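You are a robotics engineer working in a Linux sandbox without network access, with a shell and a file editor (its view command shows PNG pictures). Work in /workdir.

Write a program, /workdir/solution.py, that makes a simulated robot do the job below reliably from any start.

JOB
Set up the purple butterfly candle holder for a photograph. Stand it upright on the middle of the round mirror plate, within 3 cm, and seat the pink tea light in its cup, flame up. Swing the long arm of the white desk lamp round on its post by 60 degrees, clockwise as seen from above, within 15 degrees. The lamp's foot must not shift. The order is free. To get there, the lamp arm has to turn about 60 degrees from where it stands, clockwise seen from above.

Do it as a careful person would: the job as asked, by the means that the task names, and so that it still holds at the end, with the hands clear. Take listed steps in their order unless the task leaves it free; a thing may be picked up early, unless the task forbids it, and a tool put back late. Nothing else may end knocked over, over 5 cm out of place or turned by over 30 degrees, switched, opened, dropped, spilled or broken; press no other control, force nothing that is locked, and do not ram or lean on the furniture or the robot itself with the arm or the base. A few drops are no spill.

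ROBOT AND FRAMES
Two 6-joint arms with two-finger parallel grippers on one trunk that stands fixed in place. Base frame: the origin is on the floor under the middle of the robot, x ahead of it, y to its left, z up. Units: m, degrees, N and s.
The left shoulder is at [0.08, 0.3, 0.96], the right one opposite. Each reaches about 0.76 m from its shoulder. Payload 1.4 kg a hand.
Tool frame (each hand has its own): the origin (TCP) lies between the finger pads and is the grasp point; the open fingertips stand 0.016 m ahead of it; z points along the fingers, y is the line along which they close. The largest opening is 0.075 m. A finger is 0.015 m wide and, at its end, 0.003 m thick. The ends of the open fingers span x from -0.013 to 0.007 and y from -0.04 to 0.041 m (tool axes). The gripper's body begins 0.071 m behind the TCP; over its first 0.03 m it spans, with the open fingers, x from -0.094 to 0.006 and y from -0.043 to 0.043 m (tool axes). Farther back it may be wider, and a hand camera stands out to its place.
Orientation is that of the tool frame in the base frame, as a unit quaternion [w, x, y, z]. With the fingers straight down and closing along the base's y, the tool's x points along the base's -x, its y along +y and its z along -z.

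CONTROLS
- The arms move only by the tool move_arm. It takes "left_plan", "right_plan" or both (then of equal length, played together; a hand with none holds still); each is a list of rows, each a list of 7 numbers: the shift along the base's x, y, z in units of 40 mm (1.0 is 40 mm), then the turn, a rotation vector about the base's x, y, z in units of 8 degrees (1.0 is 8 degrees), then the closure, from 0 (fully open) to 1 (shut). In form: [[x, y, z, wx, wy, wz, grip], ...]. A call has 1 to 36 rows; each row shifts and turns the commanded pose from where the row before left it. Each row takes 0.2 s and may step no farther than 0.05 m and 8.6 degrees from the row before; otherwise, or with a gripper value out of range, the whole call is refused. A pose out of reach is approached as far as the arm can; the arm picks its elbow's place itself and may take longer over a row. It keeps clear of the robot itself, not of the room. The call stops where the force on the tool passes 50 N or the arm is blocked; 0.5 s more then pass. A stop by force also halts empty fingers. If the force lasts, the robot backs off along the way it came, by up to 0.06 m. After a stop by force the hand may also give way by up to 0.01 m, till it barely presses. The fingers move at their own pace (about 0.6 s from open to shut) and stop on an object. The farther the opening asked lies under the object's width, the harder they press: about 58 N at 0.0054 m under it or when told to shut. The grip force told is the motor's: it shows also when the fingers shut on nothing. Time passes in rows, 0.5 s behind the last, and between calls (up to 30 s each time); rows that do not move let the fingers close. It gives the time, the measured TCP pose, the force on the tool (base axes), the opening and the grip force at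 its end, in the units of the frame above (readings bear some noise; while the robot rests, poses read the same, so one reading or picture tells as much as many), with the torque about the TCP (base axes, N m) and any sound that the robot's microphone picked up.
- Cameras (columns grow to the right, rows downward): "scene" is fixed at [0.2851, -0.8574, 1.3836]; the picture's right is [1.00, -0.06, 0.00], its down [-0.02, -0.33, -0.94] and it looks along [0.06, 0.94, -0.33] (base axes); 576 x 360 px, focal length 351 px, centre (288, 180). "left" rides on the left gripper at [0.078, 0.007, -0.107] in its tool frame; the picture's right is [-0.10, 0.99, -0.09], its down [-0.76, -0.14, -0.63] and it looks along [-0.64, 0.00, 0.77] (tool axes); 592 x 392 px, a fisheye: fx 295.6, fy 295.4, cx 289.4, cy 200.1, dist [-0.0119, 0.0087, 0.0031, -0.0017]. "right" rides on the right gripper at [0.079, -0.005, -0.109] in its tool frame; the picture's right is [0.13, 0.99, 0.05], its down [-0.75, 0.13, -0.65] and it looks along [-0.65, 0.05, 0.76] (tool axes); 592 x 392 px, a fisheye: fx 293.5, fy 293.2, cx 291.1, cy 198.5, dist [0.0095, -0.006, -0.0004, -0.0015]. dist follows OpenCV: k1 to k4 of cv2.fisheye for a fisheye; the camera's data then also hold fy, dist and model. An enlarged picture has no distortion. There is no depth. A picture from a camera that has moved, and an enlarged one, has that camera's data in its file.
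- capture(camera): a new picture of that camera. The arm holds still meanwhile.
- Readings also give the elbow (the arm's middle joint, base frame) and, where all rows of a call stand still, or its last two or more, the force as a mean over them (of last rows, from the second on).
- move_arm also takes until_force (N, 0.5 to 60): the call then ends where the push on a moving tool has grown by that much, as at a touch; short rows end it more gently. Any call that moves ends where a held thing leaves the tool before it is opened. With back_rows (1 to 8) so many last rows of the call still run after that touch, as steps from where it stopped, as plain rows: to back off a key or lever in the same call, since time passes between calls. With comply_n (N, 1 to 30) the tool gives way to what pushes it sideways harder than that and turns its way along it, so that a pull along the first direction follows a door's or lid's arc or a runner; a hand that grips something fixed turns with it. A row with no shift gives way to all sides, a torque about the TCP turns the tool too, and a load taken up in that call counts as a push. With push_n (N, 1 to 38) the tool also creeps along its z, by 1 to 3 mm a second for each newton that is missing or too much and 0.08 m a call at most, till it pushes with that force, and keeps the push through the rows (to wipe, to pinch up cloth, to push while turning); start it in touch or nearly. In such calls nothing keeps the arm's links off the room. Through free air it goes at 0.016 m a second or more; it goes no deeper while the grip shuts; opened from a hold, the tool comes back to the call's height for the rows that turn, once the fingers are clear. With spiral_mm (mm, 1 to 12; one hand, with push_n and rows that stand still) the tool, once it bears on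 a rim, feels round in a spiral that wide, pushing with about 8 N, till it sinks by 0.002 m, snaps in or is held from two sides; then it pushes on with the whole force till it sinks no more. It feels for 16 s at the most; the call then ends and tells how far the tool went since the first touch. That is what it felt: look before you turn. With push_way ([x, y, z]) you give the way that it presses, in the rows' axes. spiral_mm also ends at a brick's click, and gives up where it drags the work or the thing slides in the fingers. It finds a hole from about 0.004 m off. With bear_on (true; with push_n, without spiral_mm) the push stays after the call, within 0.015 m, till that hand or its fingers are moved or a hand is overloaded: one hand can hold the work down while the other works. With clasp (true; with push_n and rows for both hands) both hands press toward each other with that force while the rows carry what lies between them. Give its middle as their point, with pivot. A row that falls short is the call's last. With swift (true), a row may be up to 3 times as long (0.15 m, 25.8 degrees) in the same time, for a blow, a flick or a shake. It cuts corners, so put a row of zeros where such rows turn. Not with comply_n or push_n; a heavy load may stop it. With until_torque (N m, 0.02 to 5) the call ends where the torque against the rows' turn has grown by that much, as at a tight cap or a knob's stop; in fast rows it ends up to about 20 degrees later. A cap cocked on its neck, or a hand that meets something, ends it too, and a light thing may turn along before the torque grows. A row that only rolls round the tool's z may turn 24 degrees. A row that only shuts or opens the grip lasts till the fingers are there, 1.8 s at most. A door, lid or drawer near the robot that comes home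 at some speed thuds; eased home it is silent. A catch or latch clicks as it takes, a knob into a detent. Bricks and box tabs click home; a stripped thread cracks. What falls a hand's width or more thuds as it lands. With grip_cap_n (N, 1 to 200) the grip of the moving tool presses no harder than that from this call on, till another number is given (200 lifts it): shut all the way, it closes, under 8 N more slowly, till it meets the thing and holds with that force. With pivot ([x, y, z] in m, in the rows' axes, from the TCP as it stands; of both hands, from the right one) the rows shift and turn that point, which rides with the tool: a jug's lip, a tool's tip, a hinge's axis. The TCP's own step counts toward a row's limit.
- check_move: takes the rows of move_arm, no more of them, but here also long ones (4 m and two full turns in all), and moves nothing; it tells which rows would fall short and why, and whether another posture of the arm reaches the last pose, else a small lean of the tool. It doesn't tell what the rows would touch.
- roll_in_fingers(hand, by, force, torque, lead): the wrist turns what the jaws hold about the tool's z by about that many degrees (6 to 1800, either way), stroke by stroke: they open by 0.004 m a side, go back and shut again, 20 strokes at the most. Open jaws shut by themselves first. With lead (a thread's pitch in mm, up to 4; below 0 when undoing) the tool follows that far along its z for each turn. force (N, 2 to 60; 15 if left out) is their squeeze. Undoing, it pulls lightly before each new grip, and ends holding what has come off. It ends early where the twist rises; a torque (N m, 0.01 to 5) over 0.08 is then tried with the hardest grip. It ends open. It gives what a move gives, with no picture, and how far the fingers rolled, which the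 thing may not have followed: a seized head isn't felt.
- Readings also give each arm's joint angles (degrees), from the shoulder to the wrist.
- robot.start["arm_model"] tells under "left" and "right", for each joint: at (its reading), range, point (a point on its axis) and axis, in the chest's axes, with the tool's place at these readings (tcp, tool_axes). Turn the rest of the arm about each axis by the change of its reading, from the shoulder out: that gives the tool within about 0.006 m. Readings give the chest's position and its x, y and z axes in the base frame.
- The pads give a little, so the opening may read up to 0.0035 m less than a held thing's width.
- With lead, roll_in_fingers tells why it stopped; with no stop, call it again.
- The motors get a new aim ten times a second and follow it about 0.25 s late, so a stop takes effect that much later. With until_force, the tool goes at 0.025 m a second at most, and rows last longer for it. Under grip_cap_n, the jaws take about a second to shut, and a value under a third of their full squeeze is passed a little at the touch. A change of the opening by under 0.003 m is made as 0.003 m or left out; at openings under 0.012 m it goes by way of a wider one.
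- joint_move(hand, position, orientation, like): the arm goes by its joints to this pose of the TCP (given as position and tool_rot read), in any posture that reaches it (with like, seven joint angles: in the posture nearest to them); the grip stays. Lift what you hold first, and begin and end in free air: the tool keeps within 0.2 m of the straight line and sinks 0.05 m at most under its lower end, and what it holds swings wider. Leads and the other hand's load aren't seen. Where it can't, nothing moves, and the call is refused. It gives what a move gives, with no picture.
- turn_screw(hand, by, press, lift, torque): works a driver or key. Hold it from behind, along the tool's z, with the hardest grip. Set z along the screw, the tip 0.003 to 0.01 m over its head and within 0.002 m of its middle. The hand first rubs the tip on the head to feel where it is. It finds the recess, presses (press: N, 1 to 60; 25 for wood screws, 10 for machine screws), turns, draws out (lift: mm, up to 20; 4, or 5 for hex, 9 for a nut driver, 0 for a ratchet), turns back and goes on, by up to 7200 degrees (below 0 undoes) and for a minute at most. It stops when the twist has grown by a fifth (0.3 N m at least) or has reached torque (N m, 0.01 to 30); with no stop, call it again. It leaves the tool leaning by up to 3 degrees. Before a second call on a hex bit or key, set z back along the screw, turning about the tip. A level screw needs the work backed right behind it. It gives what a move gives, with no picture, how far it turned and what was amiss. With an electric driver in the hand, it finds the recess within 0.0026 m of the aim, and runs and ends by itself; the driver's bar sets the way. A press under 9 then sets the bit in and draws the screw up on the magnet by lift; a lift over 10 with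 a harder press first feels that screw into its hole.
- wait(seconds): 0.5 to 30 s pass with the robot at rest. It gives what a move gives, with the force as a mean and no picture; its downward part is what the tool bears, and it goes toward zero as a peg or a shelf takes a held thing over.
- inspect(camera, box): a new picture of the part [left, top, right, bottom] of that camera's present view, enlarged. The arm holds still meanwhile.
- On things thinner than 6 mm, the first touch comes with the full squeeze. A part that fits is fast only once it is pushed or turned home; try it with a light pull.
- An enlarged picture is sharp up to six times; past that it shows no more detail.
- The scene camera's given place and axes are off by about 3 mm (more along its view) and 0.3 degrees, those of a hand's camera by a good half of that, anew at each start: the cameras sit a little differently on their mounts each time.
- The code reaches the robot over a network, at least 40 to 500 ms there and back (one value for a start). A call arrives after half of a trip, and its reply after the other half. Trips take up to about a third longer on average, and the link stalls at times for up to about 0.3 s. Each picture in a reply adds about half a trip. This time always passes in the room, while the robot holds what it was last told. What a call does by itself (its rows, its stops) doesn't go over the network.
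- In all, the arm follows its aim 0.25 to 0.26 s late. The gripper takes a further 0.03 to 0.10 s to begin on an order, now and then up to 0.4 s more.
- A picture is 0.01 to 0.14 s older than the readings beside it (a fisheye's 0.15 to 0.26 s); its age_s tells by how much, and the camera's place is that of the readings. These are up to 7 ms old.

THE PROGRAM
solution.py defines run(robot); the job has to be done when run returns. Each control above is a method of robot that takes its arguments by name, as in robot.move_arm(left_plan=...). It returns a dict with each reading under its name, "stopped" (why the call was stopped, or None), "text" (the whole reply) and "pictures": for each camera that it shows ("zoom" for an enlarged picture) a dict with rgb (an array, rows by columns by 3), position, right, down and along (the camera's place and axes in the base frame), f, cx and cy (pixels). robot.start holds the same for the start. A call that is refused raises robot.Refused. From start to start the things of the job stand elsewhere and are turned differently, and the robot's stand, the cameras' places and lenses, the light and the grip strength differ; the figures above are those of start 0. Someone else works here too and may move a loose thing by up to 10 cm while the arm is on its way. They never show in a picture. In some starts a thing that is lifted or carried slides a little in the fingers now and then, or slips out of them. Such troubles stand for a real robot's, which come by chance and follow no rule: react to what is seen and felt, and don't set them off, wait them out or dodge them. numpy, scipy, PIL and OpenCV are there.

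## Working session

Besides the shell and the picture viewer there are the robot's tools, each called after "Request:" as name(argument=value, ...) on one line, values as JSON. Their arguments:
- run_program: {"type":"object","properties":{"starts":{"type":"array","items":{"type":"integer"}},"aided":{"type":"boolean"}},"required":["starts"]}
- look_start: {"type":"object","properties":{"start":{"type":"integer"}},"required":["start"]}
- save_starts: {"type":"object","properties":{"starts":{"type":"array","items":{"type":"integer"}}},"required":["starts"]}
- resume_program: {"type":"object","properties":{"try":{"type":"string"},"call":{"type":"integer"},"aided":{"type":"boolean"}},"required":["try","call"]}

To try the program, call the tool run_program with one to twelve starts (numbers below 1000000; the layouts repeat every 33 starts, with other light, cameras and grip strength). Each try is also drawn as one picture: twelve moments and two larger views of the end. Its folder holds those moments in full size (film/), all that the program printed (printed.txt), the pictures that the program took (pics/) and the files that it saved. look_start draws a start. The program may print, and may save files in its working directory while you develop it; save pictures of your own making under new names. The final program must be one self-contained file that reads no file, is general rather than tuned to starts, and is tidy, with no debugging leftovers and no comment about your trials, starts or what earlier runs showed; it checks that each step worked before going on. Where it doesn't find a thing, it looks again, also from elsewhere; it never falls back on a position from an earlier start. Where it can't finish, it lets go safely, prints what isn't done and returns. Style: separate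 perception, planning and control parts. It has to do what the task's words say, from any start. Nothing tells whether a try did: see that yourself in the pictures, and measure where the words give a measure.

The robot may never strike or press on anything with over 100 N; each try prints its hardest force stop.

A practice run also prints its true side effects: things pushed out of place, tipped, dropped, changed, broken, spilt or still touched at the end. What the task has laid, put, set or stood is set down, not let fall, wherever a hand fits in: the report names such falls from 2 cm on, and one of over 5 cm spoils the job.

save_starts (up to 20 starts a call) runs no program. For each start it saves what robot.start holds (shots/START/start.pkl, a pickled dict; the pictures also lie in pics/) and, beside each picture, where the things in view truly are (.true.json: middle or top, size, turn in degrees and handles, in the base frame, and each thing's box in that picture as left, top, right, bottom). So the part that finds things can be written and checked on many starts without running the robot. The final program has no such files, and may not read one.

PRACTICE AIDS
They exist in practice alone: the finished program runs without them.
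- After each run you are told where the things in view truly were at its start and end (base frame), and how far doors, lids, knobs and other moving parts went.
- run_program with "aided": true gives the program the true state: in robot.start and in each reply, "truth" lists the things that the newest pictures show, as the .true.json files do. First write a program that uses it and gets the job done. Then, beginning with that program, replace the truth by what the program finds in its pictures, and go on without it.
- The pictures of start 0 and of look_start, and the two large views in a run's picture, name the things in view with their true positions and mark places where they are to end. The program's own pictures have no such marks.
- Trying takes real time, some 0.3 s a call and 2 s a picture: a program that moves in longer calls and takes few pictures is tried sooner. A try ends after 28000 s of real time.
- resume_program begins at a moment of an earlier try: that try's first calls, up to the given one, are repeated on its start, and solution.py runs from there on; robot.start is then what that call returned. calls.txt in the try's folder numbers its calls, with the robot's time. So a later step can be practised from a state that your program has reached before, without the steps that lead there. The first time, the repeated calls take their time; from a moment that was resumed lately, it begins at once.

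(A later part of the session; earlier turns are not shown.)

```bash
cd /workdir && cat src/35_search.py src/50_kin.py src/55_plan.py
```

```text
def best_fit(fits, support, length):
    good = [fit for fit in fits if fit.support >= support and fit.length >= length]
    return max(good, key=lambda fit: fit.support * fit.length, default=None)


def track_holder(view, guesses, reach=0.008):
    fits = [fit_outline(HOLDER, view, guess, reach) for guess in guesses]
    return best_fit([fit for fit in fits if overlap(HOLDER, fit.pose, view) > 0.45], 0.5, 0.12)


def find_holder(view, z):
    """Search a view for the holder standing at about height z."""
    guesses = []
    for spot, patch in coloured_patches(view, HOLDER.hue, z + 0.03, (0.0012, 0.06))[:2]:
        starts = [slide_onto(HOLDER, make_pose([*spot[:2], z], yaw=yaw), view, patch) for yaw in range(0, 360, 15)]
        guesses += [guess for _, guess in sorted(starts, key=lambda start: -start[0])[:3]]
    return track_holder(view, guesses)


def track_light(view, guesses, reach=0.005, shape=LIGHT):
    body = replace(shape, details=())
    fits = [fit_outline(shape, view, fit_outline(body, view, guess, reach, tilt=0.5).pose, 0.002) for guess in guesses]
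    return best_fit([fit for fit in fits if overlap(shape, fit.pose, view) > 0.6], 0.5, 0.08)


def find_light(view, z):
    """Search a view for the tea light standing at about height z."""
    patches = coloured_patches(view, LIGHT.hue, z + LIGHT_HEIGHT, (0.0004, 0.004))[:3]
    return track_light(view, [slide_onto(LIGHT, make_pose([*spot[:2], z]), view, patch)[1] for spot, patch in patches])


class EdgeField:
    """Tells how clearly a view shows an edge at a place and in a direction, give or take `blur` pixels."""

    def __init__(self, view, blur):
        self.view = view
        across, down = np.gradient(view.colour, axis=(1, 0))
        uu, uv, vv = (cv2.GaussianBlur((a * b).sum(axis=2), (0, 0), blur)
                      for a, b in ((across, across), (across, down), (down, down)))
        self.field = ~view.hidden * (vv - uu - 2j * uv) / (uu + vv + 3 * np.median(uu + vv) + 1)
        self.field[[0, -1]] = self.field[:, [0, -1]] = 0

    def along(self, pixels, directions):
        directions = directions[..., 0] + 1j * directions[..., 1]
        return (self.view.lookup(self.field, pixels) * directions.conj() / (directions + 1e-12)).real

    def score_lines(self, places, points, tangents):
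        """The mean edge score of line elements that are shifted to each of the places."""
        points = places[..., None, :] + points
        pixels = self.view.project(points)
        return self.along(pixels, self.view.project(points + 0.001 * tangents) - pixels).mean(axis=-1)

    def score_ring(self, places, radius, z):
        points = ring(radius, z, count=32)
        return self.score_lines(places, points, np.cross(UP, points) / radius)

    def score_post(self, places):
        heights = np.linspace(0.03, ARM_HEIGHT, 12)[:, None] * UP
        beside = POST_RADIUS * unit(np.cross(UP, places - self.view.position))
        return sum(self.score_lines(places + side * beside, heights, UP) for side in (1, -1)) / 2

    def score_shape(self, shape, pose):
        _, pixels, normals = contour(shape, pose, self.view)
        return self.along(pixels, normals[:, ::-1] * [1, -1]).sum() * shape.spacing


def desk_grid(xs, ys, z, spacing):
    x, y = np.meshgrid(np.arange(*xs, spacing), np.arange(*ys, spacing))
    return np.dstack([x, y, np.full_like(x, z)])


def best_places(places, scores, count, apart=0.02):
    found = []
    for _ in range(count):
        found.append(places[np.unravel_index(np.argmax(scores), scores.shape)])
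        scores = np.where(np.linalg.norm(places - found[-1], axis=-1) < apart, -np.inf, scores)
    return found


def track_mirror(view, guesses, reach=0.008):
    return best_fit([fit_outline(MIRROR, view, guess, reach, tilt=2, lift=0.01) for guess in guesses], 0.72, 0.16)


def find_mirror(view, z):
    """Search a hand's view for the mirror's round rim on the desk at height z."""
    places = desk_grid((0.1, 0.7), (-0.6, 0.6), z, 0.004)
    field = EdgeField(view, np.clip(0.002 * view.focal[0] / (view.position[2] - z), 1, 4))
    spots = best_places(places, field.score_ring(places, MIRROR_RADIUS, MIRROR_HEIGHT), 4)
    return track_mirror(view, [make_pose(spot) for spot in spots])


def spot_lamp(view, z):
    """The likeliest pose of the lamp on the desk at height z: first its post and foot, then its arm."""
    field = EdgeField(view, 1.2)
    places = desk_grid((0.35, 1.15), (-0.85, 0.85), z, 0.006)
    scores = field.score_post(places) + field.score_ring(places, FOOT_RADIUS, FOOT_HEIGHT / 2)
    return arm_bearings(field, best_places(places, scores, 1)[0], 1)[0]


def arm_bearings(field, foot, count):
    """The likeliest poses of the lamp with its foot at this place."""
    poses = np.array([make_pose(foot, yaw=yaw) for yaw in range(0, 360, 3)])
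    scores = np.array([field.score_shape(LAMP_ARM, pose) for pose in poses])
    return [make_pose(foot, yaw=bearing(way)) for way in best_places(poses[:, :3, 0], scores, count, apart=0.2)]


def measure_lamp(view, rough):
    """Measure the lamp in an enlarged view of all of it, trying it nearer and farther than the rough pose."""
    field = EdgeField(view, 2.0)
    away = unit((rough[:3, 3] - view.position) * [1, 1, 0])
    guesses = [guess for step in np.arange(-0.04, 0.041, 0.02) for guess in arm_bearings(field, rough[:3, 3] + step * away, 2)]
    return best_fit([fit_outline(LAMP, view, guess, tilt=0.1, lift=0.002) for guess in guesses], 0.6, 0.9)


def track_lamp(view, guess):
    """Measure the lamp in a view from below its head, trying many poses that are scattered round the guess."""
    scatter = np.random.default_rng(0).normal(size=(4000, 6)) * [0.015, 0.015, 0.015, 2.5, 2.5, 3.5]
    changes = np.tile(np.eye(4), (len(scatter), 1, 1))
    changes[:, :3, 3], changes[:, :3, :3] = scatter[:, :3], Rotation.from_rotvec(scatter[:, 3:], degrees=True).as_matrix()
    head = make_pose(HEAD.mean(axis=0))
    poses = guess @ head @ changes @ inverse(head)
    points, _, normals = contour(LAMP, guess, view)
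    scores = EdgeField(view, 5.0).along(view.project(place_each(poses, points)), normals[:, ::-1] * [1, -1]).sum(axis=1)
    fits = [fit_outline(LAMP_FROM_BELOW, view, pose, 0.008, tilt=2.0) for pose in poses[np.argsort(-scores)[:16]]]
    return best_fit([fit for fit in fits if distance(fit.pose @ head, guess @ head) < 0.05 and tilt_of(fit.pose) < 8], 0.6, 0.6)


def find_mat(views, z):
    """The pale yellow mat on which the glue gun stands, or None."""
    spacing = 0.01
    places = desk_grid((0.1, 1.0), (-0.8, 0.8), z, spacing)
    total, count = 0.0, 0.2
    for view in views:
        pixels = view.project(places)
        red, green, blue = cv2.split(sample(cv2.GaussianBlur(view.colour, (0, 0), 1.5), pixels))
        yellow = (np.minimum(red, green) - blue - np.abs(red - green)) / (green + 20)
        shown = view.shows(pixels) & (green > 60)
        total, count = total + shown * np.clip(yellow / 0.07, 0, 1), count + shown
    window = desk_grid((-0.18, 0.181), (-0.18, 0.181), 0, spacing)
    best, mat = 0.2, None
    for yaw in range(0, 180, 6):
        outside = (np.abs(window @ turn([0, 0, yaw]))[..., :2] - MAT_HALF_SIZE).max(axis=2)
        inner, border = outside < 0, (outside >= 0) & (outside < 0.03)
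        scores = cv2.filter2D(total / count, -1, inner / inner.sum() - border / border.sum(), borderType=cv2.BORDER_CONSTANT)
        if scores.max() > best:
            best, mat = scores.max(), make_pose(best_places(places, scores, 1)[0], yaw=yaw)
    return mat


def camera_shift(view, tool, opening):
    """How far a hand's camera sits from its given place, in tool axes, judged by where it sees the fingertips."""
    fit = fit_outline(fingertips_shape(opening), view, tool, reach=0.006, tilt=0.0, lift=0.05)
    return -place(inverse(tool), fit.pose[:3, 3]) if fit.support > 0.4 else np.zeros(3)


class Calibration:
    """How far an arm's joints stand from their readings, and the desk's height as that arm sees it.

    A Kalman filter on one fact: what stands on the desk is level and at the desk's height.
    """

    def __init__(self, kinematics, reading):
        self.kinematics = kinematics
        self.state = np.r_[np.zeros(6), reading[2, 3] - 0.12]
        self.doubt = np.diag(np.square([1.0, 1.5, 1.5, 2.0, 2.0, 2.0, 0.05]))
        shifts, _ = self._effects(reading, reading[:3, 3])
        self._update(np.c_[shifts, np.zeros(3)], np.zeros(3), np.full(3, 0.006))

    @property
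    def desk(self):
        return self.state[6]

    def _effects(self, reading, point):
        pivots, axes = self.kinematics.joint_axes(reading)
        return np.radians(np.cross(axes, point - pivots)).T, axes.T

    def _update(self, slopes, error, noise):
        gain = self.doubt @ slopes.T @ np.linalg.inv(slopes @ self.doubt @ slopes.T + np.diag(np.square(noise)))
        self.state = self.state - gain @ error
        self.doubt = self.doubt - gain @ slopes @ self.doubt

    def learn(self, reading, seen, roughness):
        """Take in a thing seen on the desk, and give its pose as it appears afterwards."""
        in_hand = inverse(self.true_pose(reading)) @ seen
        shifts, turns = self._effects(reading, seen[:3, 3])
        slopes = np.c_[np.vstack([turns[:2], shifts[2]]), [0, 0, -1]]
        error = np.r_[np.degrees(np.cross(UP, seen[:3, 2]))[:2], seen[2, 3] - self.desk]
        self._update(slopes, error, roughness * np.array([0.7, 0.7, 0.002]))
        return self.true_pose(reading) @ in_hand

    def true_pose(self, reading):
        error = np.eye(4)
        for pivot, axis, offset in zip(*self.kinematics.joint_axes(reading), self.state):
            rotation = turn(offset * axis)
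            error = error @ make_pose(pivot - rotation @ pivot, rotation)
        return error @ reading

    def reading_at(self, pose):
        reading = pose
        for _ in range(3):
            reading = reading @ inverse(self.true_pose(reading)) @ pose
        return reading


# ======================================================================================
# Planning
# ======================================================================================

REAL_JOINTS = [0, 1, 3, 4, 5, 6]
FINGERS_DOWN = np.diag([-1.0, 1.0, -1.0])


def hand_rotation(yaw, lean):
    """Fingers down with the camera behind them, seen along `yaw`; `lean` tips the wrist ahead, away from the camera."""
    return turn([0, 0, yaw]) @ turn([0, lean, 0]) @ FINGERS_DOWN


class Kinematics:
    """Closed-form inverse kinematics: an upright axis, three parallel ones, and two that cross in the wrist."""

    def __init__(self, model, chest):
        points = place(chest, np.array(model["point"])[REAL_JOINTS])
        axes = np.array(model["axis"])[REAL_JOINTS] @ chest[:3, :3].T
        tool = chest @ make_pose(model["tcp"], np.array(model["tool_axes"]).T)
        wrist = points[4] + axes[4] * ((points[5] - points[4]) @ axes[4])
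        self.base = np.r_[points[0, :2], points[1, 2]]
        chain = [self.base, points[1], points[2], points[3], wrist]
        self.lengths = np.linalg.norm(np.diff(chain, axis=0), axis=1)
        self.wrist = place(inverse(tool), wrist)
        self.limits = np.array(model["range"])[REAL_JOINTS].T
        side, along = unit(np.cross(UP, wrist - self.base)), tool[:3, 2]
        self.signs = np.sign([axes[0] @ UP, *(-axes[1:4] @ side), np.cross(axes[4], along) @ side, axes[5] @ along])
        self.zero = np.zeros(6)
        self.zero = np.array(model["at"])[REAL_JOINTS] - self.solve([tool])[0][0]

    def solve(self, poses):
        """For each pose: the joint angles, the joints' places, and how far inside the joint limits it lies."""
        poses = np.asarray(poses)
        offset, upper, fore, link = self.lengths
        along = poses[:, :3, 2]
        wrist = poses[:, :3, 3] + poses[:, :3, :3] @ self.wrist
        out = unit((wrist - self.base) * [1, 1, 0])
        side = np.cross(UP, out)
        sideways = (along * side).sum(axis=1)
        ahead = unit(along - sideways[:, None] * side)
        shoulder, knuckle = self.base + offset * out, wrist - link * ahead

        def elevation(v):
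            return np.arctan2(v[:, 2], (v * out).sum(axis=1))

        span = np.linalg.norm(knuckle - shoulder, axis=1)
        raised = elevation(knuckle - shoulder) + np.arccos(
            np.clip((upper ** 2 + span ** 2 - fore ** 2) / (2 * upper * span), -1, 1))
        elbow = shoulder + upper * (np.cos(raised)[:, None] * out + np.sin(raised)[:, None] * UP)
        forearm, hinge = elevation(knuckle - elbow), np.cross(side, ahead)
        roll = np.arctan2(-(hinge * poses[:, :3, 1]).sum(axis=1), (hinge * poses[:, :3, 0]).sum(axis=1))
        angles = np.c_[np.arctan2(out[:, 1], out[:, 0]), raised, forearm - raised, elevation(ahead) - forearm,
                       np.arcsin(np.clip(sideways, -1, 1)), roll]
        angles = self.zero + self.signs * np.degrees(angles)
        slack = np.minimum(angles - self.limits[0], self.limits[1] - angles).min(axis=1)
        slack = np.minimum(slack, 400 * (upper + fore - span))
        return angles, np.stack([shoulder, elbow, knuckle, wrist], axis=1), slack

    def joint_axes(self, pose):
        """A point on each joint's axis, and its direction."""
        shoulder, elbow, knuckle, wrist = self.solve([pose])[1][0]
        side = unit(np.cross(UP, wrist - self.base))
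        return (np.array([self.base, shoulder, elbow, knuckle, wrist, wrist]),
                np.array([UP, side, side, side, unit(np.cross(side, wrist - knuckle)), pose[:3, 2]]))


def hand_pose(point, yaw, lean, tool_point=(0, 0, 0)):
    """The pose at which a point of the tool lies on a point of the room."""
    return make_pose(point, hand_rotation(yaw, lean)) @ make_pose(np.negative(tool_point))


@dataclass
class Obstacle:
    """A box in a pose's frame. A soft one only may hold something, and is entered where there is no other way."""
    pose: np.ndarray
    low: tuple
    high: tuple
    soft: bool = False

    def distance(self, points):
        local = place(inverse(self.pose), points)
        beyond = np.maximum(self.low - local, local - self.high)
        return np.linalg.norm(np.maximum(beyond, 0), axis=-1) + np.minimum(beyond.max(axis=-1), 0)


# Each thing's room, as boxes in its own frame.
BOUNDS = {
    "platform": [((-0.2, -0.43, -0.163), (0.165, 0.43, -0.097))],
    "holder": [((-0.04, -0.04, 0), (0.04, 0.04, CUP_RIM)), ((-0.033, -0.063, 0), (-0.003, 0.063, 0.107))],
    "light": [((-0.017, -0.017, 0), (0.017, 0.017, FLAME_TIP))],
    "lamp": [((0, -0.03, ARM_HEIGHT - 0.02), (HEAD_END, 0.03, ARM_HEIGHT + 0.02))],
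    "mat": [((*np.negative(MAT_HALF_SIZE), 0), (*MAT_HALF_SIZE, GLUE_GUN_HEIGHT))],
}

# Balls (x, y, z, radius) that cover a hand, in its tool frame.
HAND_BALLS = np.array(
    [(x, side * y, z, radius) for side in (1, -1) for x, y, z, radius in (
        (0, 0.031, 0.01, 0.007), (-0.01, 0.031, -0.01, 0.014), (-0.016, 0.032, -0.04, 0.022),
        (-0.05, 0.034, -0.055, 0.02), (-0.08, 0.036, -0.07, 0.018), (-0.016, 0.034, -0.08, 0.022))]
    + [(-0.044, 0, -0.11, 0.04), (-0.044, 0, -0.16, 0.036), (0.087, 0, -0.118, 0.019), (0.04, 0, -0.125, 0.012)])
# Balls that cover a carried thing, in its own frame.
LOADS = {"holder": np.array([(0, 0, 0.02, 0.042), (-0.012, 0.04, 0.08, 0.03), (-0.012, -0.04, 0.08, 0.03)]),
         "light": np.array([(0, 0, 0.018, 0.02)])}

MARGIN = 0.03
IMPOSSIBLE = 1000.0


def body_balls(poses, joints):
    """Centres and radii of balls that cover the hand and the forearm, for each pose."""
    _, elbow, knuckle, wrist = np.moveaxis(joints, 1, 0)
    motor = wrist + 0.045 * unit(np.cross(wrist - knuckle, np.cross(UP, wrist - joints[:, 0])))
    links = [motor, wrist] + [knuckle + part * (elbow - knuckle) for part in np.linspace(0, 1, 5)]
    hand = np.einsum("nij,kj->nki", poses[:, :3, :3], HAND_BALLS[:, :3]) + poses[:, None, :3, 3]
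    return np.concatenate([hand, np.stack(links, axis=1)], axis=1), np.r_[HAND_BALLS[:, 3], np.full(len(links), 0.042)]


class Space:
    """Judges poses and ways of one arm among the things and the other arm. `load` is balls in its tool frame."""

    def __init__(self, kinematics, things, other_arm=None, load=np.zeros((0, 4))):
        self.kinematics, self.other_arm, self.load = kinematics, other_arm, load
        self.obstacles = [Obstacle(pose, *bounds, soft=name == "mat")
                          for name, pose in things.items() for bounds in BOUNDS.get(name, [])]

    def cost(self, poses):
        """For each pose: 0 with room all round, growing as that gets tight, IMPOSSIBLE where there is none."""
        poses = np.asarray(poses)
        _, joints, slack = self.kinematics.solve(poses)
        centres, radii = body_balls(poses, joints)
        load = np.einsum("nij,kj->nki", poses[:, :3, :3], self.load[:, :3]) + poses[:, None, :3, 3]
        centres, radii = np.concatenate([centres, load], axis=1), np.r_[radii, self.load[:, 3]]
        gaps = [((obstacle.distance(centres) - radii).min(axis=1), obstacle.soft) for obstacle in self.obstacles]
        if self.other_arm:
            apart = cdist(centres.reshape(-1, 3), self.other_arm[0][0]) - self.other_arm[1]
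            gaps.append(((apart.min(axis=1).reshape(len(poses), -1) - radii).min(axis=1), False))
        cost = np.clip(1 - slack / 12, 0, None) ** 2 + IMPOSSIBLE * (slack < 3)
        for gap, soft in gaps:
            cost += 2 * np.clip(1 - gap / MARGIN, 0, None) ** 2 + (0 if soft else IMPOSSIBLE * (gap < 0))
        return cost

    def _coordinates(self, pose):
        yaw, sway, lean = Rotation.from_matrix(pose[:3, :3] @ FINGERS_DOWN).as_euler("ZXY", degrees=True)
        outward = bearing(pose[:3, 3] - self.kinematics.base)
        return np.r_[pose[:3, 3], outward + wrap(yaw - outward), sway, lean]

    @staticmethod
    def _poses(coordinates):
        poses = np.tile(np.eye(4), (len(coordinates), 1, 1))
        poses[:, :3, :3] = Rotation.from_euler("ZXY", coordinates[:, 3:], degrees=True).as_matrix() @ FINGERS_DOWN
        poses[:, :3, 3] = coordinates[:, :3]
        return poses

    def route(self, start, goal, level=False):
        """Poses on a free way from start to goal, or None: the straight way, bent as little as will do."""
        ends = np.array([self._coordinates(start), self._coordinates(goal)])
        count = int(np.clip(max(distance(start, goal) / 0.02, np.abs(ends[1] - ends[0])[3:].max() / 6), 4, 30))
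        along = np.linspace(0, 1, count + 1)[1:, None]
        straight = ends[0] + along * (ends[1] - ends[0])
        bumps = np.hstack([np.interp(along, [0, 0.2, 0.8, 1], peak) for peak in ([0, 1, 0, 0], [0, 0, 1, 0])])
        freedom = np.array([0.06, 0.06, 0, 30, 0, 0] if level else [0.06, 0.06, 0.05, 30, 0, 15])

        def ways(bends):
            coordinates = straight + bumps @ (bends * freedom)
            coordinates[..., 2] = np.maximum(coordinates[..., 2], ends[:, 2].min())
            return self._poses(coordinates.reshape(-1, 6))

        unavoidable = self.cost([start, goal]).max()
        bend, random = np.zeros((2, 6)), np.random.default_rng(0)
        for spread in (1.2, 1.0, 0.7, 0.5, 0.3, 0.2):
            if not bend.any() and self.cost(ways(bend)).max() <= min(unavoidable, 2) + 0.2:
                break
            bends = bend + spread * random.normal(size=(60, 2, 6)) * np.linspace(0, 1, 60)[:, None, None] ** 0.5
            costs = self.cost(ways(bends)).reshape(len(bends), -1)
            bend = bends[np.argmin(costs.max(axis=1) + costs.mean(axis=1) + 0.05 * (bends ** 2).sum(axis=(1, 2)))]
        way = ways(bend)
        return list(way) if self.cost(way).max() < max(IMPOSSIBLE, unavoidable + 0.2) else None


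@dataclass
class Grip:
    """How a thing is taken: by the two sides of a round wall, from above."""
    point: tuple     # in the thing's frame; the pads' PINCH comes to lie on it
    width: float
    clearance: float  # raised by this much, the fingertips are just above the wall


PINCH = (-0.002, 0, 0.009)
GRIPS = {"holder": Grip((CUP_X, 0, 0.0125), 2 * CUP_RADIUS, 0.022), "light": Grip((0, 0, 0.014), 2 * LIGHT_RADIUS, 0.022)}
CARRY_HEIGHT = 0.03
HOVER_HEIGHT = 0.13
AT_THE_CUP = (0, -15, 15, -30, 30)  # yaws, from the holder's own, at which the fingers pass its wings


@dataclass
class Reach:
    """A hand's attitude at a point where it takes or puts a thing, and on its way there from above."""
    yaw: float
    lean: float
    hover_lean: float
    cost: float = 0.0

    def at(self, point):
        return hand_pose(point, self.yaw, self.lean, PINCH)

    def above(self, point):
        """Higher than the holder's wings, with the point in the camera's view."""
        return hand_pose(point + HOVER_HEIGHT * UP - (0.015 - self.hover_lean / 500) * heading(self.yaw),
                         self.yaw, self.hover_lean, PINCH)


def plan_reach(space, point, yaws, lean):
    """The best attitude at a point. `yaws` maps each candidate yaw to how unwelcome it is."""
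    options = [Reach(yaw, lean, hover_lean, dislike - hover_lean / 100)
               for (yaw, dislike), hover_lean in itertools.product(yaws.items(), (0, -12, -24))]
    poses = [pose for option in options
             for pose in (option.at(point), option.at(point + CARRY_HEIGHT * UP), option.above(point))]
    for option, cost in zip(options, space.cost(poses).reshape(len(options), -1).max(axis=1)):
        option.cost += cost
    return min(options, key=lambda option: option.cost)


@dataclass
class Transfer:
    arm: str
    pick: Reach
    put: Reach
    cost: float


def plan_transfer(spaces, start, pick_yaws, end, put_yaws):
    """Choose the arm and the hand's attitudes for taking a thing from one point to another."""
    options = []
    for (arm, space), lean in itertools.product(spaces.items(), (12, 5, -2, -8)):
        pick, put = plan_reach(space, start, pick_yaws, lean), plan_reach(space, end, put_yaws, lean)
        stretch = sum(np.linalg.norm(point - space.kinematics.base) for point in (start, end))
        options.append(Transfer(arm, pick, put, pick.cost + put.cost + stretch + ((12 - lean) / 12) ** 2))
    return min(options, key=lambda option: option.cost)


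FORK = (-0.016, 0, -0.006)  # the tool's point that lies in the lamp's head when the open fingers straddle its end
FORK_RADIUS = HEAD_END - 0.022
FORK_PLAY = np.degrees((OPEN / 2 - HEAD_HALF_WIDTH) / FORK_RADIUS)


@dataclass
class Sweep:
    """How an arm's open fingers stand to the lamp's head, and how far they take it round."""
    arm: str
    base: np.ndarray
    lean: float
    skew: float  # how far the hand may turn from the head's line toward the arm's own
    angle: float = 0.0

    def _line(self, lamp, skew):
        point, inward = place(lamp, [FORK_RADIUS, 0, ARM_HEIGHT]), yaw_of(lamp) + 180
        return point, inward + np.clip(wrap(bearing(point - self.base) - inward) / 2, -skew, skew)

    def astride(self, lamp):
        return hand_pose(*self._line(lamp, self.skew), self.lean, FORK)

    def before(self, lamp):
        return moved(self.astride(lamp), 0.075 * lamp[:3, 0])

    def lookout(self, lamp):
        point, yaw = self._line(lamp, 40)
        return hand_pose(point - 0.12 * heading(yaw) - 0.02 * UP, yaw, -82, FORK)


def turned(pose, angle):
    return pose @ make_pose(yaw=angle)


def plan_sweep(spaces, lamp, angle):
    """Choose an arm and attitude that take the lamp's arm round by this angle, or else a good half of it."""
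    steps = np.linspace(0, angle, 21)
    options = []
    for (arm, space), lean, skew in itertools.product(spaces.items(), (-90, -105, -75, -120), (0, 10, 20)):
        sweep = Sweep(arm, space.kinematics.base, lean, skew)
        poses = [pose(turned(lamp, step)) for step in steps for pose in (sweep.astride, sweep.before, sweep.lookout)]
        costs = np.maximum.accumulate(space.cost(poses).reshape(len(steps), -1).max(axis=1))
        for last, dislike in ((20, 0), (12, 2), (9, 3), (6, 4), (3, 5)):
            options.append((10 * costs[last] + dislike + abs(lean + 90) / 20 + (skew / 15) ** 2,
                            replace(sweep, angle=steps[last])))
    cost, sweep = min(options, key=lambda option: option[0])
    return sweep if cost < IMPOSSIBLE else None
```

```bash
cd /workdir && cat src/70_control.py src/90_job.py; cat dev/tail.py
```

```text
# ======================================================================================
# Control
# ======================================================================================

ROW_TIME, ROW_SHIFT, ROW_TURN, MAX_ROWS = 0.2, 0.04, 8.0, 36
FAST, STEADY, SLOW = 0.18, 0.08, 0.03


class Setback(Exception):
    """A step didn't work; the job goes on from a fresh look at everything."""


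def enlarge(robot, camera, view, points):
    """An enlarged picture of the part of a view that holds these points, or None if it doesn't show them."""
    pixels = view.project(points)
    low, high = np.clip([pixels.min(axis=0) - 20, pixels.max(axis=0) + 20], 0, view.size).astype(int)
    if (high - low).min() < 30:
        return None
    return robot.inspect(camera=camera, box=[*low.tolist(), *high.tolist()])["pictures"]["zoom"]


class Arm:
    """One arm with its hand's camera. Its poses are true ones: the readings, corrected by the calibration."""

    def __init__(self, robot, name, chest):
        self.robot, self.name = robot, name
        self.closure = 0.0
        self._read(robot.start)
        self.kinematics = Kinematics(robot.start["arm_model"][name], chest)
        self.calibration = Calibration(self.kinematics, self.reading)
        self.camera = View(robot.start["pictures"][name])
        self.camera.pose = inverse(self.reading) @ self.camera.pose
        self.camera_shift = np.zeros(3)

    def _read(self, reply):
        w, x, y, z = reply[f"{self.name}_tool_rot"]
        self.reading = make_pose(reply[f"{self.name}_position"], Rotation.from_quat([x, y, z, w]).as_matrix())
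        self.opening = reply[f"{self.name}_width"]

    @property
    def pose(self):
        return self.calibration.true_pose(self.reading)

    def _play(self, rows, **options):
        for first in range(0, len(rows), MAX_ROWS):
            plan = [[*map(float, row), self.closure] for row in rows[first:first + MAX_ROWS]]
            reply = self.robot.move_arm(**{f"{self.name}_plan": plan}, **options)
            self._read(reply)
            if reply["stopped"] or "out of reach" in reply["text"]:
                raise Setback(f"the {self.name} arm stopped: {reply['stopped'] or 'out of reach'}")

    def follow(self, poses, speed):
        """Move through the poses. Steps count from the readings, so the joints' give is made up for."""
        rows, last = [], self.reading
        for pose in map(self.calibration.reading_at, poses):
            shift, rotation = pose[:3, 3] - last[:3, 3], turn_between(last, pose)
            count = int(max(np.linalg.norm(shift) / (speed * ROW_TIME), np.linalg.norm(rotation) / ROW_TURN)) + 1
            rows += [np.r_[shift / ROW_SHIFT, rotation / ROW_TURN] / count] * count
            last = pose
        self._play(rows + [np.zeros(6)])

    def nudge(self, shift):
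        """Shift the tool by some millimetres. The shoulder, which sticks the most, takes no part."""
        pivots, axes = (part[[0, 2, 3]] for part in self.kinematics.joint_axes(self.reading))
        angles = np.linalg.solve(np.cross(axes, self.reading[:3, 3] - pivots).T, shift)
        self.follow([moved(self.pose, shift, np.degrees(angles @ axes))], SLOW)

    def trim(self, pose, tolerance):
        """Take out what the joints' friction has left of the way to a pose."""
        for _ in range(5):
            if distance(self.pose, pose) < tolerance:
                break
            self.nudge((pose - self.pose)[:3, 3])

    def settle(self, pose, tolerance):
        self.follow([pose], STEADY)
        self.trim(pose, tolerance)

    def set_opening(self, width, force=25):
        self.closure = float(np.clip(1 - width / OPEN, 0, 1))
        self._play([np.zeros(6)] * 3, grip_cap_n=force)

    def _view(self, picture):
        view = View(picture)
        view.pose = self.pose @ make_pose(self.camera_shift) @ inverse(self.reading) @ view.pose
        view.hide(hand_shape(self.opening), self.pose, 0.0012)
        return view

    def view(self):
        return self._view(self.robot.capture(camera=self.name)["pictures"][self.name])

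    def close_view(self, points):
        picture = enlarge(self.robot, self.name, self.camera, place(inverse(self.pose), points))
        return self._view(picture) if picture else self.view()

    def align_camera(self):
        view = View(self.robot.capture(camera=self.name)["pictures"][self.name])
        self.camera_shift = camera_shift(view, self.reading, self.opening)


# ======================================================================================
# The job
# ======================================================================================

SWING = -60.0
ATTEMPTS = 3
SHAPES = {"holder": HOLDER, "mirror": MIRROR, "light": LIGHT}
FINDERS = {"holder": find_holder, "mirror": find_mirror, "light": find_light}
TRACKERS = {"holder": track_holder, "mirror": track_mirror, "light": track_light}
ROUGHNESS = {"holder": 1.0, "mirror": 2.5, "light": 2.0}


class Job:
    def __init__(self, robot):
        self.robot = robot
        chest = make_pose(robot.start["chest position"], np.array(robot.start["chest axes"]).T)
        self.arms = {name: Arm(robot, name, chest) for name in ("left", "right")}
        self.things = {"platform": chest}
        self.done = set()
        self.in_hand = None
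        self.lamp_goal = None

    # ---- moving about

    def other(self, arm):
        return self.arms["left" if arm.name == "right" else "right"]

    def space(self, arm, without=(), **options):
        return Space(arm.kinematics, {name: pose for name, pose in self.things.items() if name not in without}, **options)

    def spaces(self, without):
        return {name: self.space(arm, without) for name, arm in self.arms.items()}

    def travel(self, arm, goal, speed=FAST, without=(), level=False, **options):
        other = self.other(arm)
        balls = body_balls(other.pose[None], other.kinematics.solve([other.pose])[1])
        way = self.space(arm, without, other_arm=balls, **options).route(arm.pose, goal, level)
        if way is None:
            raise Setback(f"the {arm.name} arm finds no free way")
        arm.follow(way, speed)

    def station(self, arm, ahead, aside, yaw=0.0, lean=-3.0):
        """A pose well above the desk; `aside` and `yaw` count outward for either arm."""
        side = np.sign(arm.kinematics.base[1])
        return hand_pose([ahead, side * aside, arm.kinematics.base[2] + 0.04], side * yaw, lean)

    def park(self, arm):
        goal = self.station(arm, 0.24, 0.34)
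        if distance(arm.pose, goal) > 0.02:
            self.travel(arm, goal)

    # ---- looking

    @property
    def desk(self):
        return np.mean([arm.calibration.desk for arm in self.arms.values()])

    def survey(self):
        """Find the holder, the mirror and the tea light afresh, from as many stations as it takes."""
        nearest, views = {}, []
        for station in ((0.25, 0.17), (0.22, 0.34), (0.36, 0.2, -20, -15), (0.36, 0.34, 10, -15)):
            for arm in self.arms.values():
                self.travel(arm, self.station(arm, *station))
            for arm in self.arms.values():
                view = arm.view()
                views.append(view)
                for name, find in FINDERS.items():
                    fit = find(view, arm.calibration.desk)
                    if fit is None:
                        continue
                    in_hand = inverse(arm.pose) @ view.pose
                    away = np.linalg.norm(fit.pose[:3, 3] - view.position)
                    pose = arm.calibration.learn(arm.reading, fit.pose, ROUGHNESS[name] ** 2 * away / 0.3)
                    view.pose = arm.pose @ in_hand
                    if away < nearest.get(name, np.inf):
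                        nearest[name] = away
                        spot = view.on_level(view.project(pose[:3, 3]), arm.calibration.desk)
                        self.things[name] = make_pose(spot, yaw=yaw_of(pose))
            if len(nearest) == len(FINDERS):
                break
        for name in set(FINDERS) - set(nearest):
            self.things.pop(name, None)
        scene = self.scene_view()
        mat = find_mat(views + [scene], self.desk)
        if mat is not None:
            self.things["mat"] = mat
        self.find_lamp(scene)

    def need(self, name):
        if name not in self.things:
            raise Setback(f"the {name} isn't found")
        return self.things[name]

    def measure(self, arm, name, expected):
        """A thing's pose by a close look with this hand, or None if it isn't near where it is expected."""
        shape = SHAPES[name]
        view = arm.close_view(place(expected, 1.15 * shape.points))
        fit = TRACKERS[name](view, [expected])
        return fit.pose if fit else None

    def locate(self, arm, name, search=True):
        """Measure a standing thing anew. Gives how far it is from where it was thought to be."""
        before = guess = self.things[name]
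        base = MIRROR_HEIGHT * ("mirror" in self.things and distance(before, self.things["mirror"]) < MIRROR_RADIUS)
        if search:
            fit = FINDERS[name](arm.view(), arm.calibration.desk + base)
            guess = fit.pose if fit else before
        pose = self.measure(arm, name, guess)
        if pose is None or tilt_of(pose) > 12:
            raise Setback(f"the {name} isn't where it was")
        pose = arm.calibration.learn(arm.reading, raised(pose, -base), ROUGHNESS[name])
        self.things[name] = raised(levelled(pose), base)
        return distance(before, self.things[name])

    def scene_view(self):
        return View(self.robot.capture(camera="scene")["pictures"]["scene"])

    def find_lamp(self, view):
        rough = spot_lamp(view, self.desk)
        picture = enlarge(self.robot, "scene", view, place(rough, LAMP.points))
        fit = picture and measure_lamp(View(picture), rough)
        if not fit:
            raise Setback("the lamp isn't found")
        self.things["lamp"] = levelled(fit.pose)

    # ---- the lamp

    def face_lamp(self, arm, sweep):
        self.travel(arm, sweep.lookout(self.things["lamp"]))
        fit = track_lamp(arm.view(), self.things["lamp"])
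        if fit is None:
            raise Setback("the lamp's head isn't where it was")
        head = place(fit.pose, [FORK_RADIUS, 0, ARM_HEIGHT])
        self.things["lamp"] = make_pose(head, yaw=yaw_of(fit.pose)) @ make_pose([-FORK_RADIUS, 0, -ARM_HEIGHT])
        return self.things["lamp"]

    def swing_lamp(self):
        for _ in range(5):
            lamp = self.need("lamp")
            missing = SWING if self.lamp_goal is None else wrap(self.lamp_goal - yaw_of(lamp))
            if abs(missing) < 6:
                self.done.add("lamp")
                return
            sweep = plan_sweep(self.spaces(["lamp"]), lamp, missing + np.sign(missing) * FORK_PLAY)
            if sweep is None:
                raise Setback("the lamp's head is out of reach")
            arm = self.arms[sweep.arm]
            self.park(self.other(arm))
            arm.set_opening(OPEN)
            lamp = self.face_lamp(arm, sweep)
            if self.lamp_goal is None:
                self.lamp_goal = yaw_of(lamp) + SWING
            self.travel(arm, sweep.before(lamp), STEADY)
            arm.settle(sweep.before(lamp), 0.004)
            arm.follow([sweep.astride(lamp)], STEADY)
            arm.follow([sweep.astride(turned(lamp, angle)) for angle in np.linspace(0, sweep.angle, 16)[1:]], STEADY)
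            self.things["lamp"] = turned(lamp, sweep.angle - np.sign(sweep.angle) * FORK_PLAY)
            arm.follow([sweep.astride(self.things["lamp"]), sweep.before(self.things["lamp"])], STEADY)
            self.face_lamp(arm, sweep)

    # ---- the holder and the tea light

    def hover(self, arm, name, reach):
        self.park(self.other(arm))
        self.travel(arm, reach.above(place(self.things[name], GRIPS[name].point)))

    @contextmanager
    def holding(self, arm, name, reach):
        """Take a thing and lift it; afterwards let go and rise. After a setback it is first put back."""
        grip = GRIPS[name]
        arm.set_opening(grip.width + 0.02)
        if self.locate(arm, name) > 0.03:
            raise Setback(f"the {name} has been moved")
        grasp = None
        try:
            ready = reach.at(place(self.things[name], grip.point) + grip.clearance * UP)
            halfway = blend(arm.pose, ready, 0.4)
            halfway[:2, 3] = ready[:2, 3]
            arm.follow([halfway, ready], STEADY)
            if self.locate(arm, name, search=False) > 0.012:
                raise Setback(f"the {name} has been moved")
            grasp = reach.at(place(self.things[name], grip.point))
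            arm.follow([raised(grasp, 0.8 * grip.clearance), raised(grasp, 0.004)], SLOW)
            arm.trim(grasp, 0.0015)
            arm.set_opening(0)
            if abs(arm.opening - grip.width) > 0.005:
                raise Setback(f"the fingers missed the {name}")
            self.in_hand = inverse(arm.pose) @ self.things[name]
            arm.settle(raised(grasp, CARRY_HEIGHT), 0.004)
            self.check_hold(arm, name)
            yield
        except Setback:
            if arm.closure == 1 and arm.opening > 0.003:
                self.carry(arm, name, grasp)
                arm.settle(grasp, 0.004)
            raise
        finally:
            arm.set_opening(grip.width + 0.014)
            above = replace(reach, yaw=yaw_of(arm.pose) + 180).above(place(arm.pose, PINCH))
            halfway = blend(arm.pose, above, 0.6)
            halfway[:2, 3] = arm.pose[:2, 3]
            arm.follow([raised(arm.pose, 0.025), halfway, above], STEADY)

    def check_hold(self, arm, name):
        """Measure anew how the thing lies in the hand."""
        pose = self.measure(arm, name, arm.pose @ self.in_hand) if arm.opening > GRIPS[name].width / 2 else None
        if pose is None:
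            raise Setback(f"the {name} has slipped")
        self.in_hand = inverse(arm.pose) @ pose

    def carry(self, arm, name, goal):
        """Take the held thing to above a pose of the hand, low over the desk."""
        lift = arm.calibration.desk + CARRY_HEIGHT - (arm.pose @ self.in_hand)[2, 3]
        if lift > 0.005:
            arm.settle(raised(arm.pose, lift), 0.004)
        load = np.c_[place(self.in_hand, LOADS[name][:, :3]), LOADS[name][:, 3]]
        self.travel(arm, raised(goal, arm.pose[2, 3] - goal[2, 3]), STEADY, without=[name], level=True, load=load)

    def review(self, arm):
        """From above the cup, see whether the holder stands on the mirror's middle and the tea light is seated."""
        self.done -= {"holder", "light"}
        self.locate(arm, "holder")
        holder = self.things["holder"]
        view = arm.view()
        view.hide(HOLDER, holder, 0.002)
        fit = find_mirror(view, arm.calibration.desk)
        if fit is None:
            raise Setback("the mirror isn't where it was")
        self.things["mirror"] = levelled(fit.pose)
        if distance(holder, self.things["mirror"]) < 0.018:
            self.done.add("holder")
        seat = holder @ make_pose([CUP_X, 0, CUP_FLOOR])
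        fit = track_light(arm.close_view(place(seat, 1.3 * LIGHT.points)), [seat], shape=SEATED_LIGHT)
        if fit:
            print('   seat', (1000 * (fit.pose - seat)[:3, 3]).round(1), tilt_of(fit.pose))
        if fit and tilt_of(fit.pose) < 8 and distance(fit.pose, seat) < 0.006:
            self.done.add("light")

    def stand_holder(self):
        holder, mirror, grip = self.need("holder"), self.need("mirror"), GRIPS["holder"]
        plan = plan_transfer(self.spaces(["holder"]), place(holder, grip.point), {yaw_of(holder) + d: (d / 25) ** 2 for d in AT_THE_CUP},
                             place(mirror, grip.point), {d: (d / 50) ** 2 for d in range(-60, 61, 15)})
        if plan.cost > IMPOSSIBLE:
            raise Setback("the holder is out of reach")
        arm = self.arms[plan.arm]
        self.hover(arm, "holder", plan.pick)
        with self.holding(arm, "holder", plan.pick):
            goal = make_pose([*mirror[:2, 3], arm.calibration.desk + MIRROR_HEIGHT],
                             yaw=yaw_of(self.things["holder"]) + plan.put.yaw - plan.pick.yaw)
            self.carry(arm, "holder", goal @ inverse(self.in_hand))
            self.check_hold(arm, "holder")
            arm.follow([raised(goal, 0.006) @ inverse(self.in_hand)], STEADY)
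            arm.trim(goal @ inverse(self.in_hand), 0.002)
            self.things["holder"] = levelled(arm.pose @ self.in_hand)
        self.review(arm)

    def insert(self, arm):
        """Lower the held tea light into the cup, keeping it over the middle by sight."""
        for _ in range(24):
            self.check_hold(arm, "light")
            light = arm.pose @ self.in_hand
            view = arm.close_view(place(self.things["holder"], 1.15 * HOLDER.solids[0]))
            view.hide(LIGHT, light, 0.001)
            fit = fit_outline(HOLDER, view, self.things["holder"], 0.004, tilt=0.5)
            self.things["holder"] = levelled(fit.pose)
            off = light[:3, 3] - place(fit.pose, [CUP_X, 0, CUP_RIM])
            free = place(inverse(self.in_hand), fingertips_shape(arm.opening).points)[:, 2].min()
            aside = np.linalg.norm(off[:2])
            print('   off', (1000 * off).round(1), 'free %.1f sup %.2f len %.2f' % (1000 * free, fit.support, fit.length))
            if -off[2] > np.clip(free - 0.0015, 0.004, 0.006):
                return
            drop = np.clip(off[2] - 0.002, 0.003 if aside < 0.001 or off[2] < -0.003 else 0, 0.006)
            arm.nudge([-off[0], -off[1], -drop])
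        raise Setback("the tea light doesn't go into the cup")

    def seat_light(self):
        holder, light, grip = self.need("holder"), self.need("light"), GRIPS["light"]
        plan = plan_transfer(self.spaces(["light", "holder"]), place(light, grip.point), {d: (d / 120) ** 2 for d in range(-180, 180, 15)},
                             place(holder, [CUP_X, 0, 0.028]), {yaw_of(holder) + d: (d / 25) ** 2 for d in AT_THE_CUP})
        if plan.cost > IMPOSSIBLE:
            raise Setback("the tea light is out of reach")
        arm = self.arms[plan.arm]
        self.hover(arm, "light", plan.pick)
        with self.holding(arm, "light", plan.pick):
            def over_cup(height, ahead=0.0):
                point = place(self.things["holder"], [CUP_X + ahead, 0, CUP_RIM + height])
                return make_pose(point, yaw=plan.put.yaw - yaw_of(inverse(self.in_hand)) + 180) @ inverse(self.in_hand)

            self.carry(arm, "light", over_cup(0, 0.035))
            self.check_hold(arm, "light")
            if self.locate(arm, "holder") > 0.03:
                raise Setback("the holder has been moved")
            arm.follow([over_cup(0.02, 0.02), over_cup(0.018)], STEADY)
            self.locate(arm, "holder", search=False)
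            self.insert(arm)
            del self.things["light"]
        self.review(arm)

    def work(self):
        for arm in self.arms.values():
            arm.follow([raised(arm.pose, 0.1)], FAST)
            arm.align_camera()
        steps = {"lamp": self.swing_lamp, "holder": self.stand_holder, "light": self.seat_light}
        tries, informed = dict.fromkeys(steps, 0), False
        while pending := [part for part in steps if part not in self.done and tries[part] < ATTEMPTS]:
            tries[pending[0]] += 1
            try:
                if not informed:
                    self.survey()
                steps[pending[0]]()
                informed = pending[0] in self.done
            except Setback as setback:
                print(f"Setback: {setback}.")
                informed = False
        for arm in self.arms.values():
            self.park(arm)
        print("Not done:", set(steps) - self.done)


def run(robot):
    Job(robot).work()


# ---- development logging
import pickle, sys, traceback, time
np.set_printoptions(suppress=True, linewidth=200, precision=3)
_LOG = []; _TXT = []; _S = dict(truth={}, clock=0, job=None)
def _note(*a): _TXT.append('%5.0f ' % _S['clock'] + ' '.join(str(x) for x in a))
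def _pp(p): return '%s yaw %.1f tilt %.1f' % ((1000 * p[:3, 3]).round(1), yaw_of(p), tilt_of(p))
class _Proxy:
    def __init__(self, robot): self._r = robot; self.start = robot.start; self.Refused = robot.Refused; self._last = robot.start; self._n = 0
    def __getattr__(self, name):
        def call(**k):
            r = getattr(self._r, name)(**k); self._n += 1
            _S['clock'] = r.get('clock', _S['clock'])
            for t in r.get('truth') or []: _S['truth'] = {**_S['truth'], t['name']: t}
            if 'left_position' in r: self._last = r
            who = '>'.join(f.name for f in traceback.extract_stack()[:-1] if f.filename == __file__ and f.name[0] != '_' and f.name not in ('run', 'work', 'call', 'wrapped'))
            if name == 'move_arm':
                h = 'left' if 'left_plan' in k else 'right'
                extra = [l for l in r['text'].splitlines() if not l.startswith(('left_', 'right_', 'clock', 'chest', 'left joints', 'right joints'))]
                _note('#%d' % self._n, h[0], who, len(k[h + '_plan']), np.round(r[h + '_position'], 4) * 1000, 'F', r[h + '_contact_force'], 'w', r[h + '_width'], r[h + '_grasp_force'], r['stopped'] or '', *extra)
            for cam, pic in (r.get('pictures') or {}).items():
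                pic['index'] = len(_LOG); _note('#%d' % self._n, 'pic', len(_LOG), k, who)
                _LOG.append(dict(cam=k.get('camera'), tag=who, box=k.get('box'), pic=pic, read={a: b for a, b in self._last.items() if a not in ('pictures', 'text', 'truth')}, truth=_S['truth'], calls=[]))
            return r
        return call
_init = View.__init__
def _vinit(self, picture): _init(self, picture); self.index = picture.get('index')
View.__init__ = _vinit
def _wrap(name):
    fn = globals()[name]
    def wrapped(view, *a, **k):
        _S['depth'] = _S.get('depth', 0) + 1; t = time.time()
        try: r = fn(view, *a, **k)
        finally: _S['depth'] -= 1
        if _S['depth'] == 0:
            _note('    ', name, view.index, '%.1fs' % (time.time() - t), 'None' if r is None else '%s sup %.2f len %.2f' % (_pp(r.pose), r.support, r.length) if isinstance(r, Fit) else _pp(r) if np.shape(r) == (4, 4) else r)
            ok = lambda x: not isinstance(x, Shape)
            _LOG[view.index]['calls'].append(dict(name=name, pose=view.pose.copy(), hidden=np.packbits(view.hidden), args=[x for x in a if ok(x)], kw={n: x for n, x in k.items() if ok(x)}, result=r.pose if isinstance(r, Fit) else r))
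        return r
    globals()[name] = wrapped
    for table in (FINDERS, TRACKERS):
        for key in table:
            if table[key] is fn: table[key] = wrapped
for _n in [n for n in list(globals()) if n.startswith(('track_', 'find_', 'spot_', 'measure_', 'camera_shift')) and n not in ('find_mat', 'find_edges')]: _wrap(_n)
def _wrap2(name):
    fn = globals()[name]
    def wrapped(*a, **k):
        r = fn(*a, **k); _note('    ', name, _pp(r) if np.shape(r) == (4, 4) else r); return r
    globals()[name] = wrapped
for _n in ('plan_transfer', 'plan_sweep', 'find_mat'): _wrap2(_n)
_print = print
def _truth():
    T = _S['truth']
    if 'pink battery tea light' not in T or 'plain holder cup' not in T: return ''
    l = T['pink battery tea light']; return 'TRUE %s tilt %s' % ((1000 * (np.array(l['centre']) - T['plain holder cup']['top']) - [0, 0, 18.6 + 14]).round(1), l.get('tilt'))
def print(*a): _note('PRINT', *a, _truth()); (_print(*a) if not str(a[0]).startswith(' ') else None)
_run = run
def run(robot):
    try: _run(_Proxy(robot))
    except Exception: print(traceback.format_exc()[-700:])
    finally:
        pickle.dump(_LOG, open('log.pkl', 'wb')); open('trace.txt', 'w').write('\n'.join(_TXT).replace('np.float64', '') + '\n')
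```

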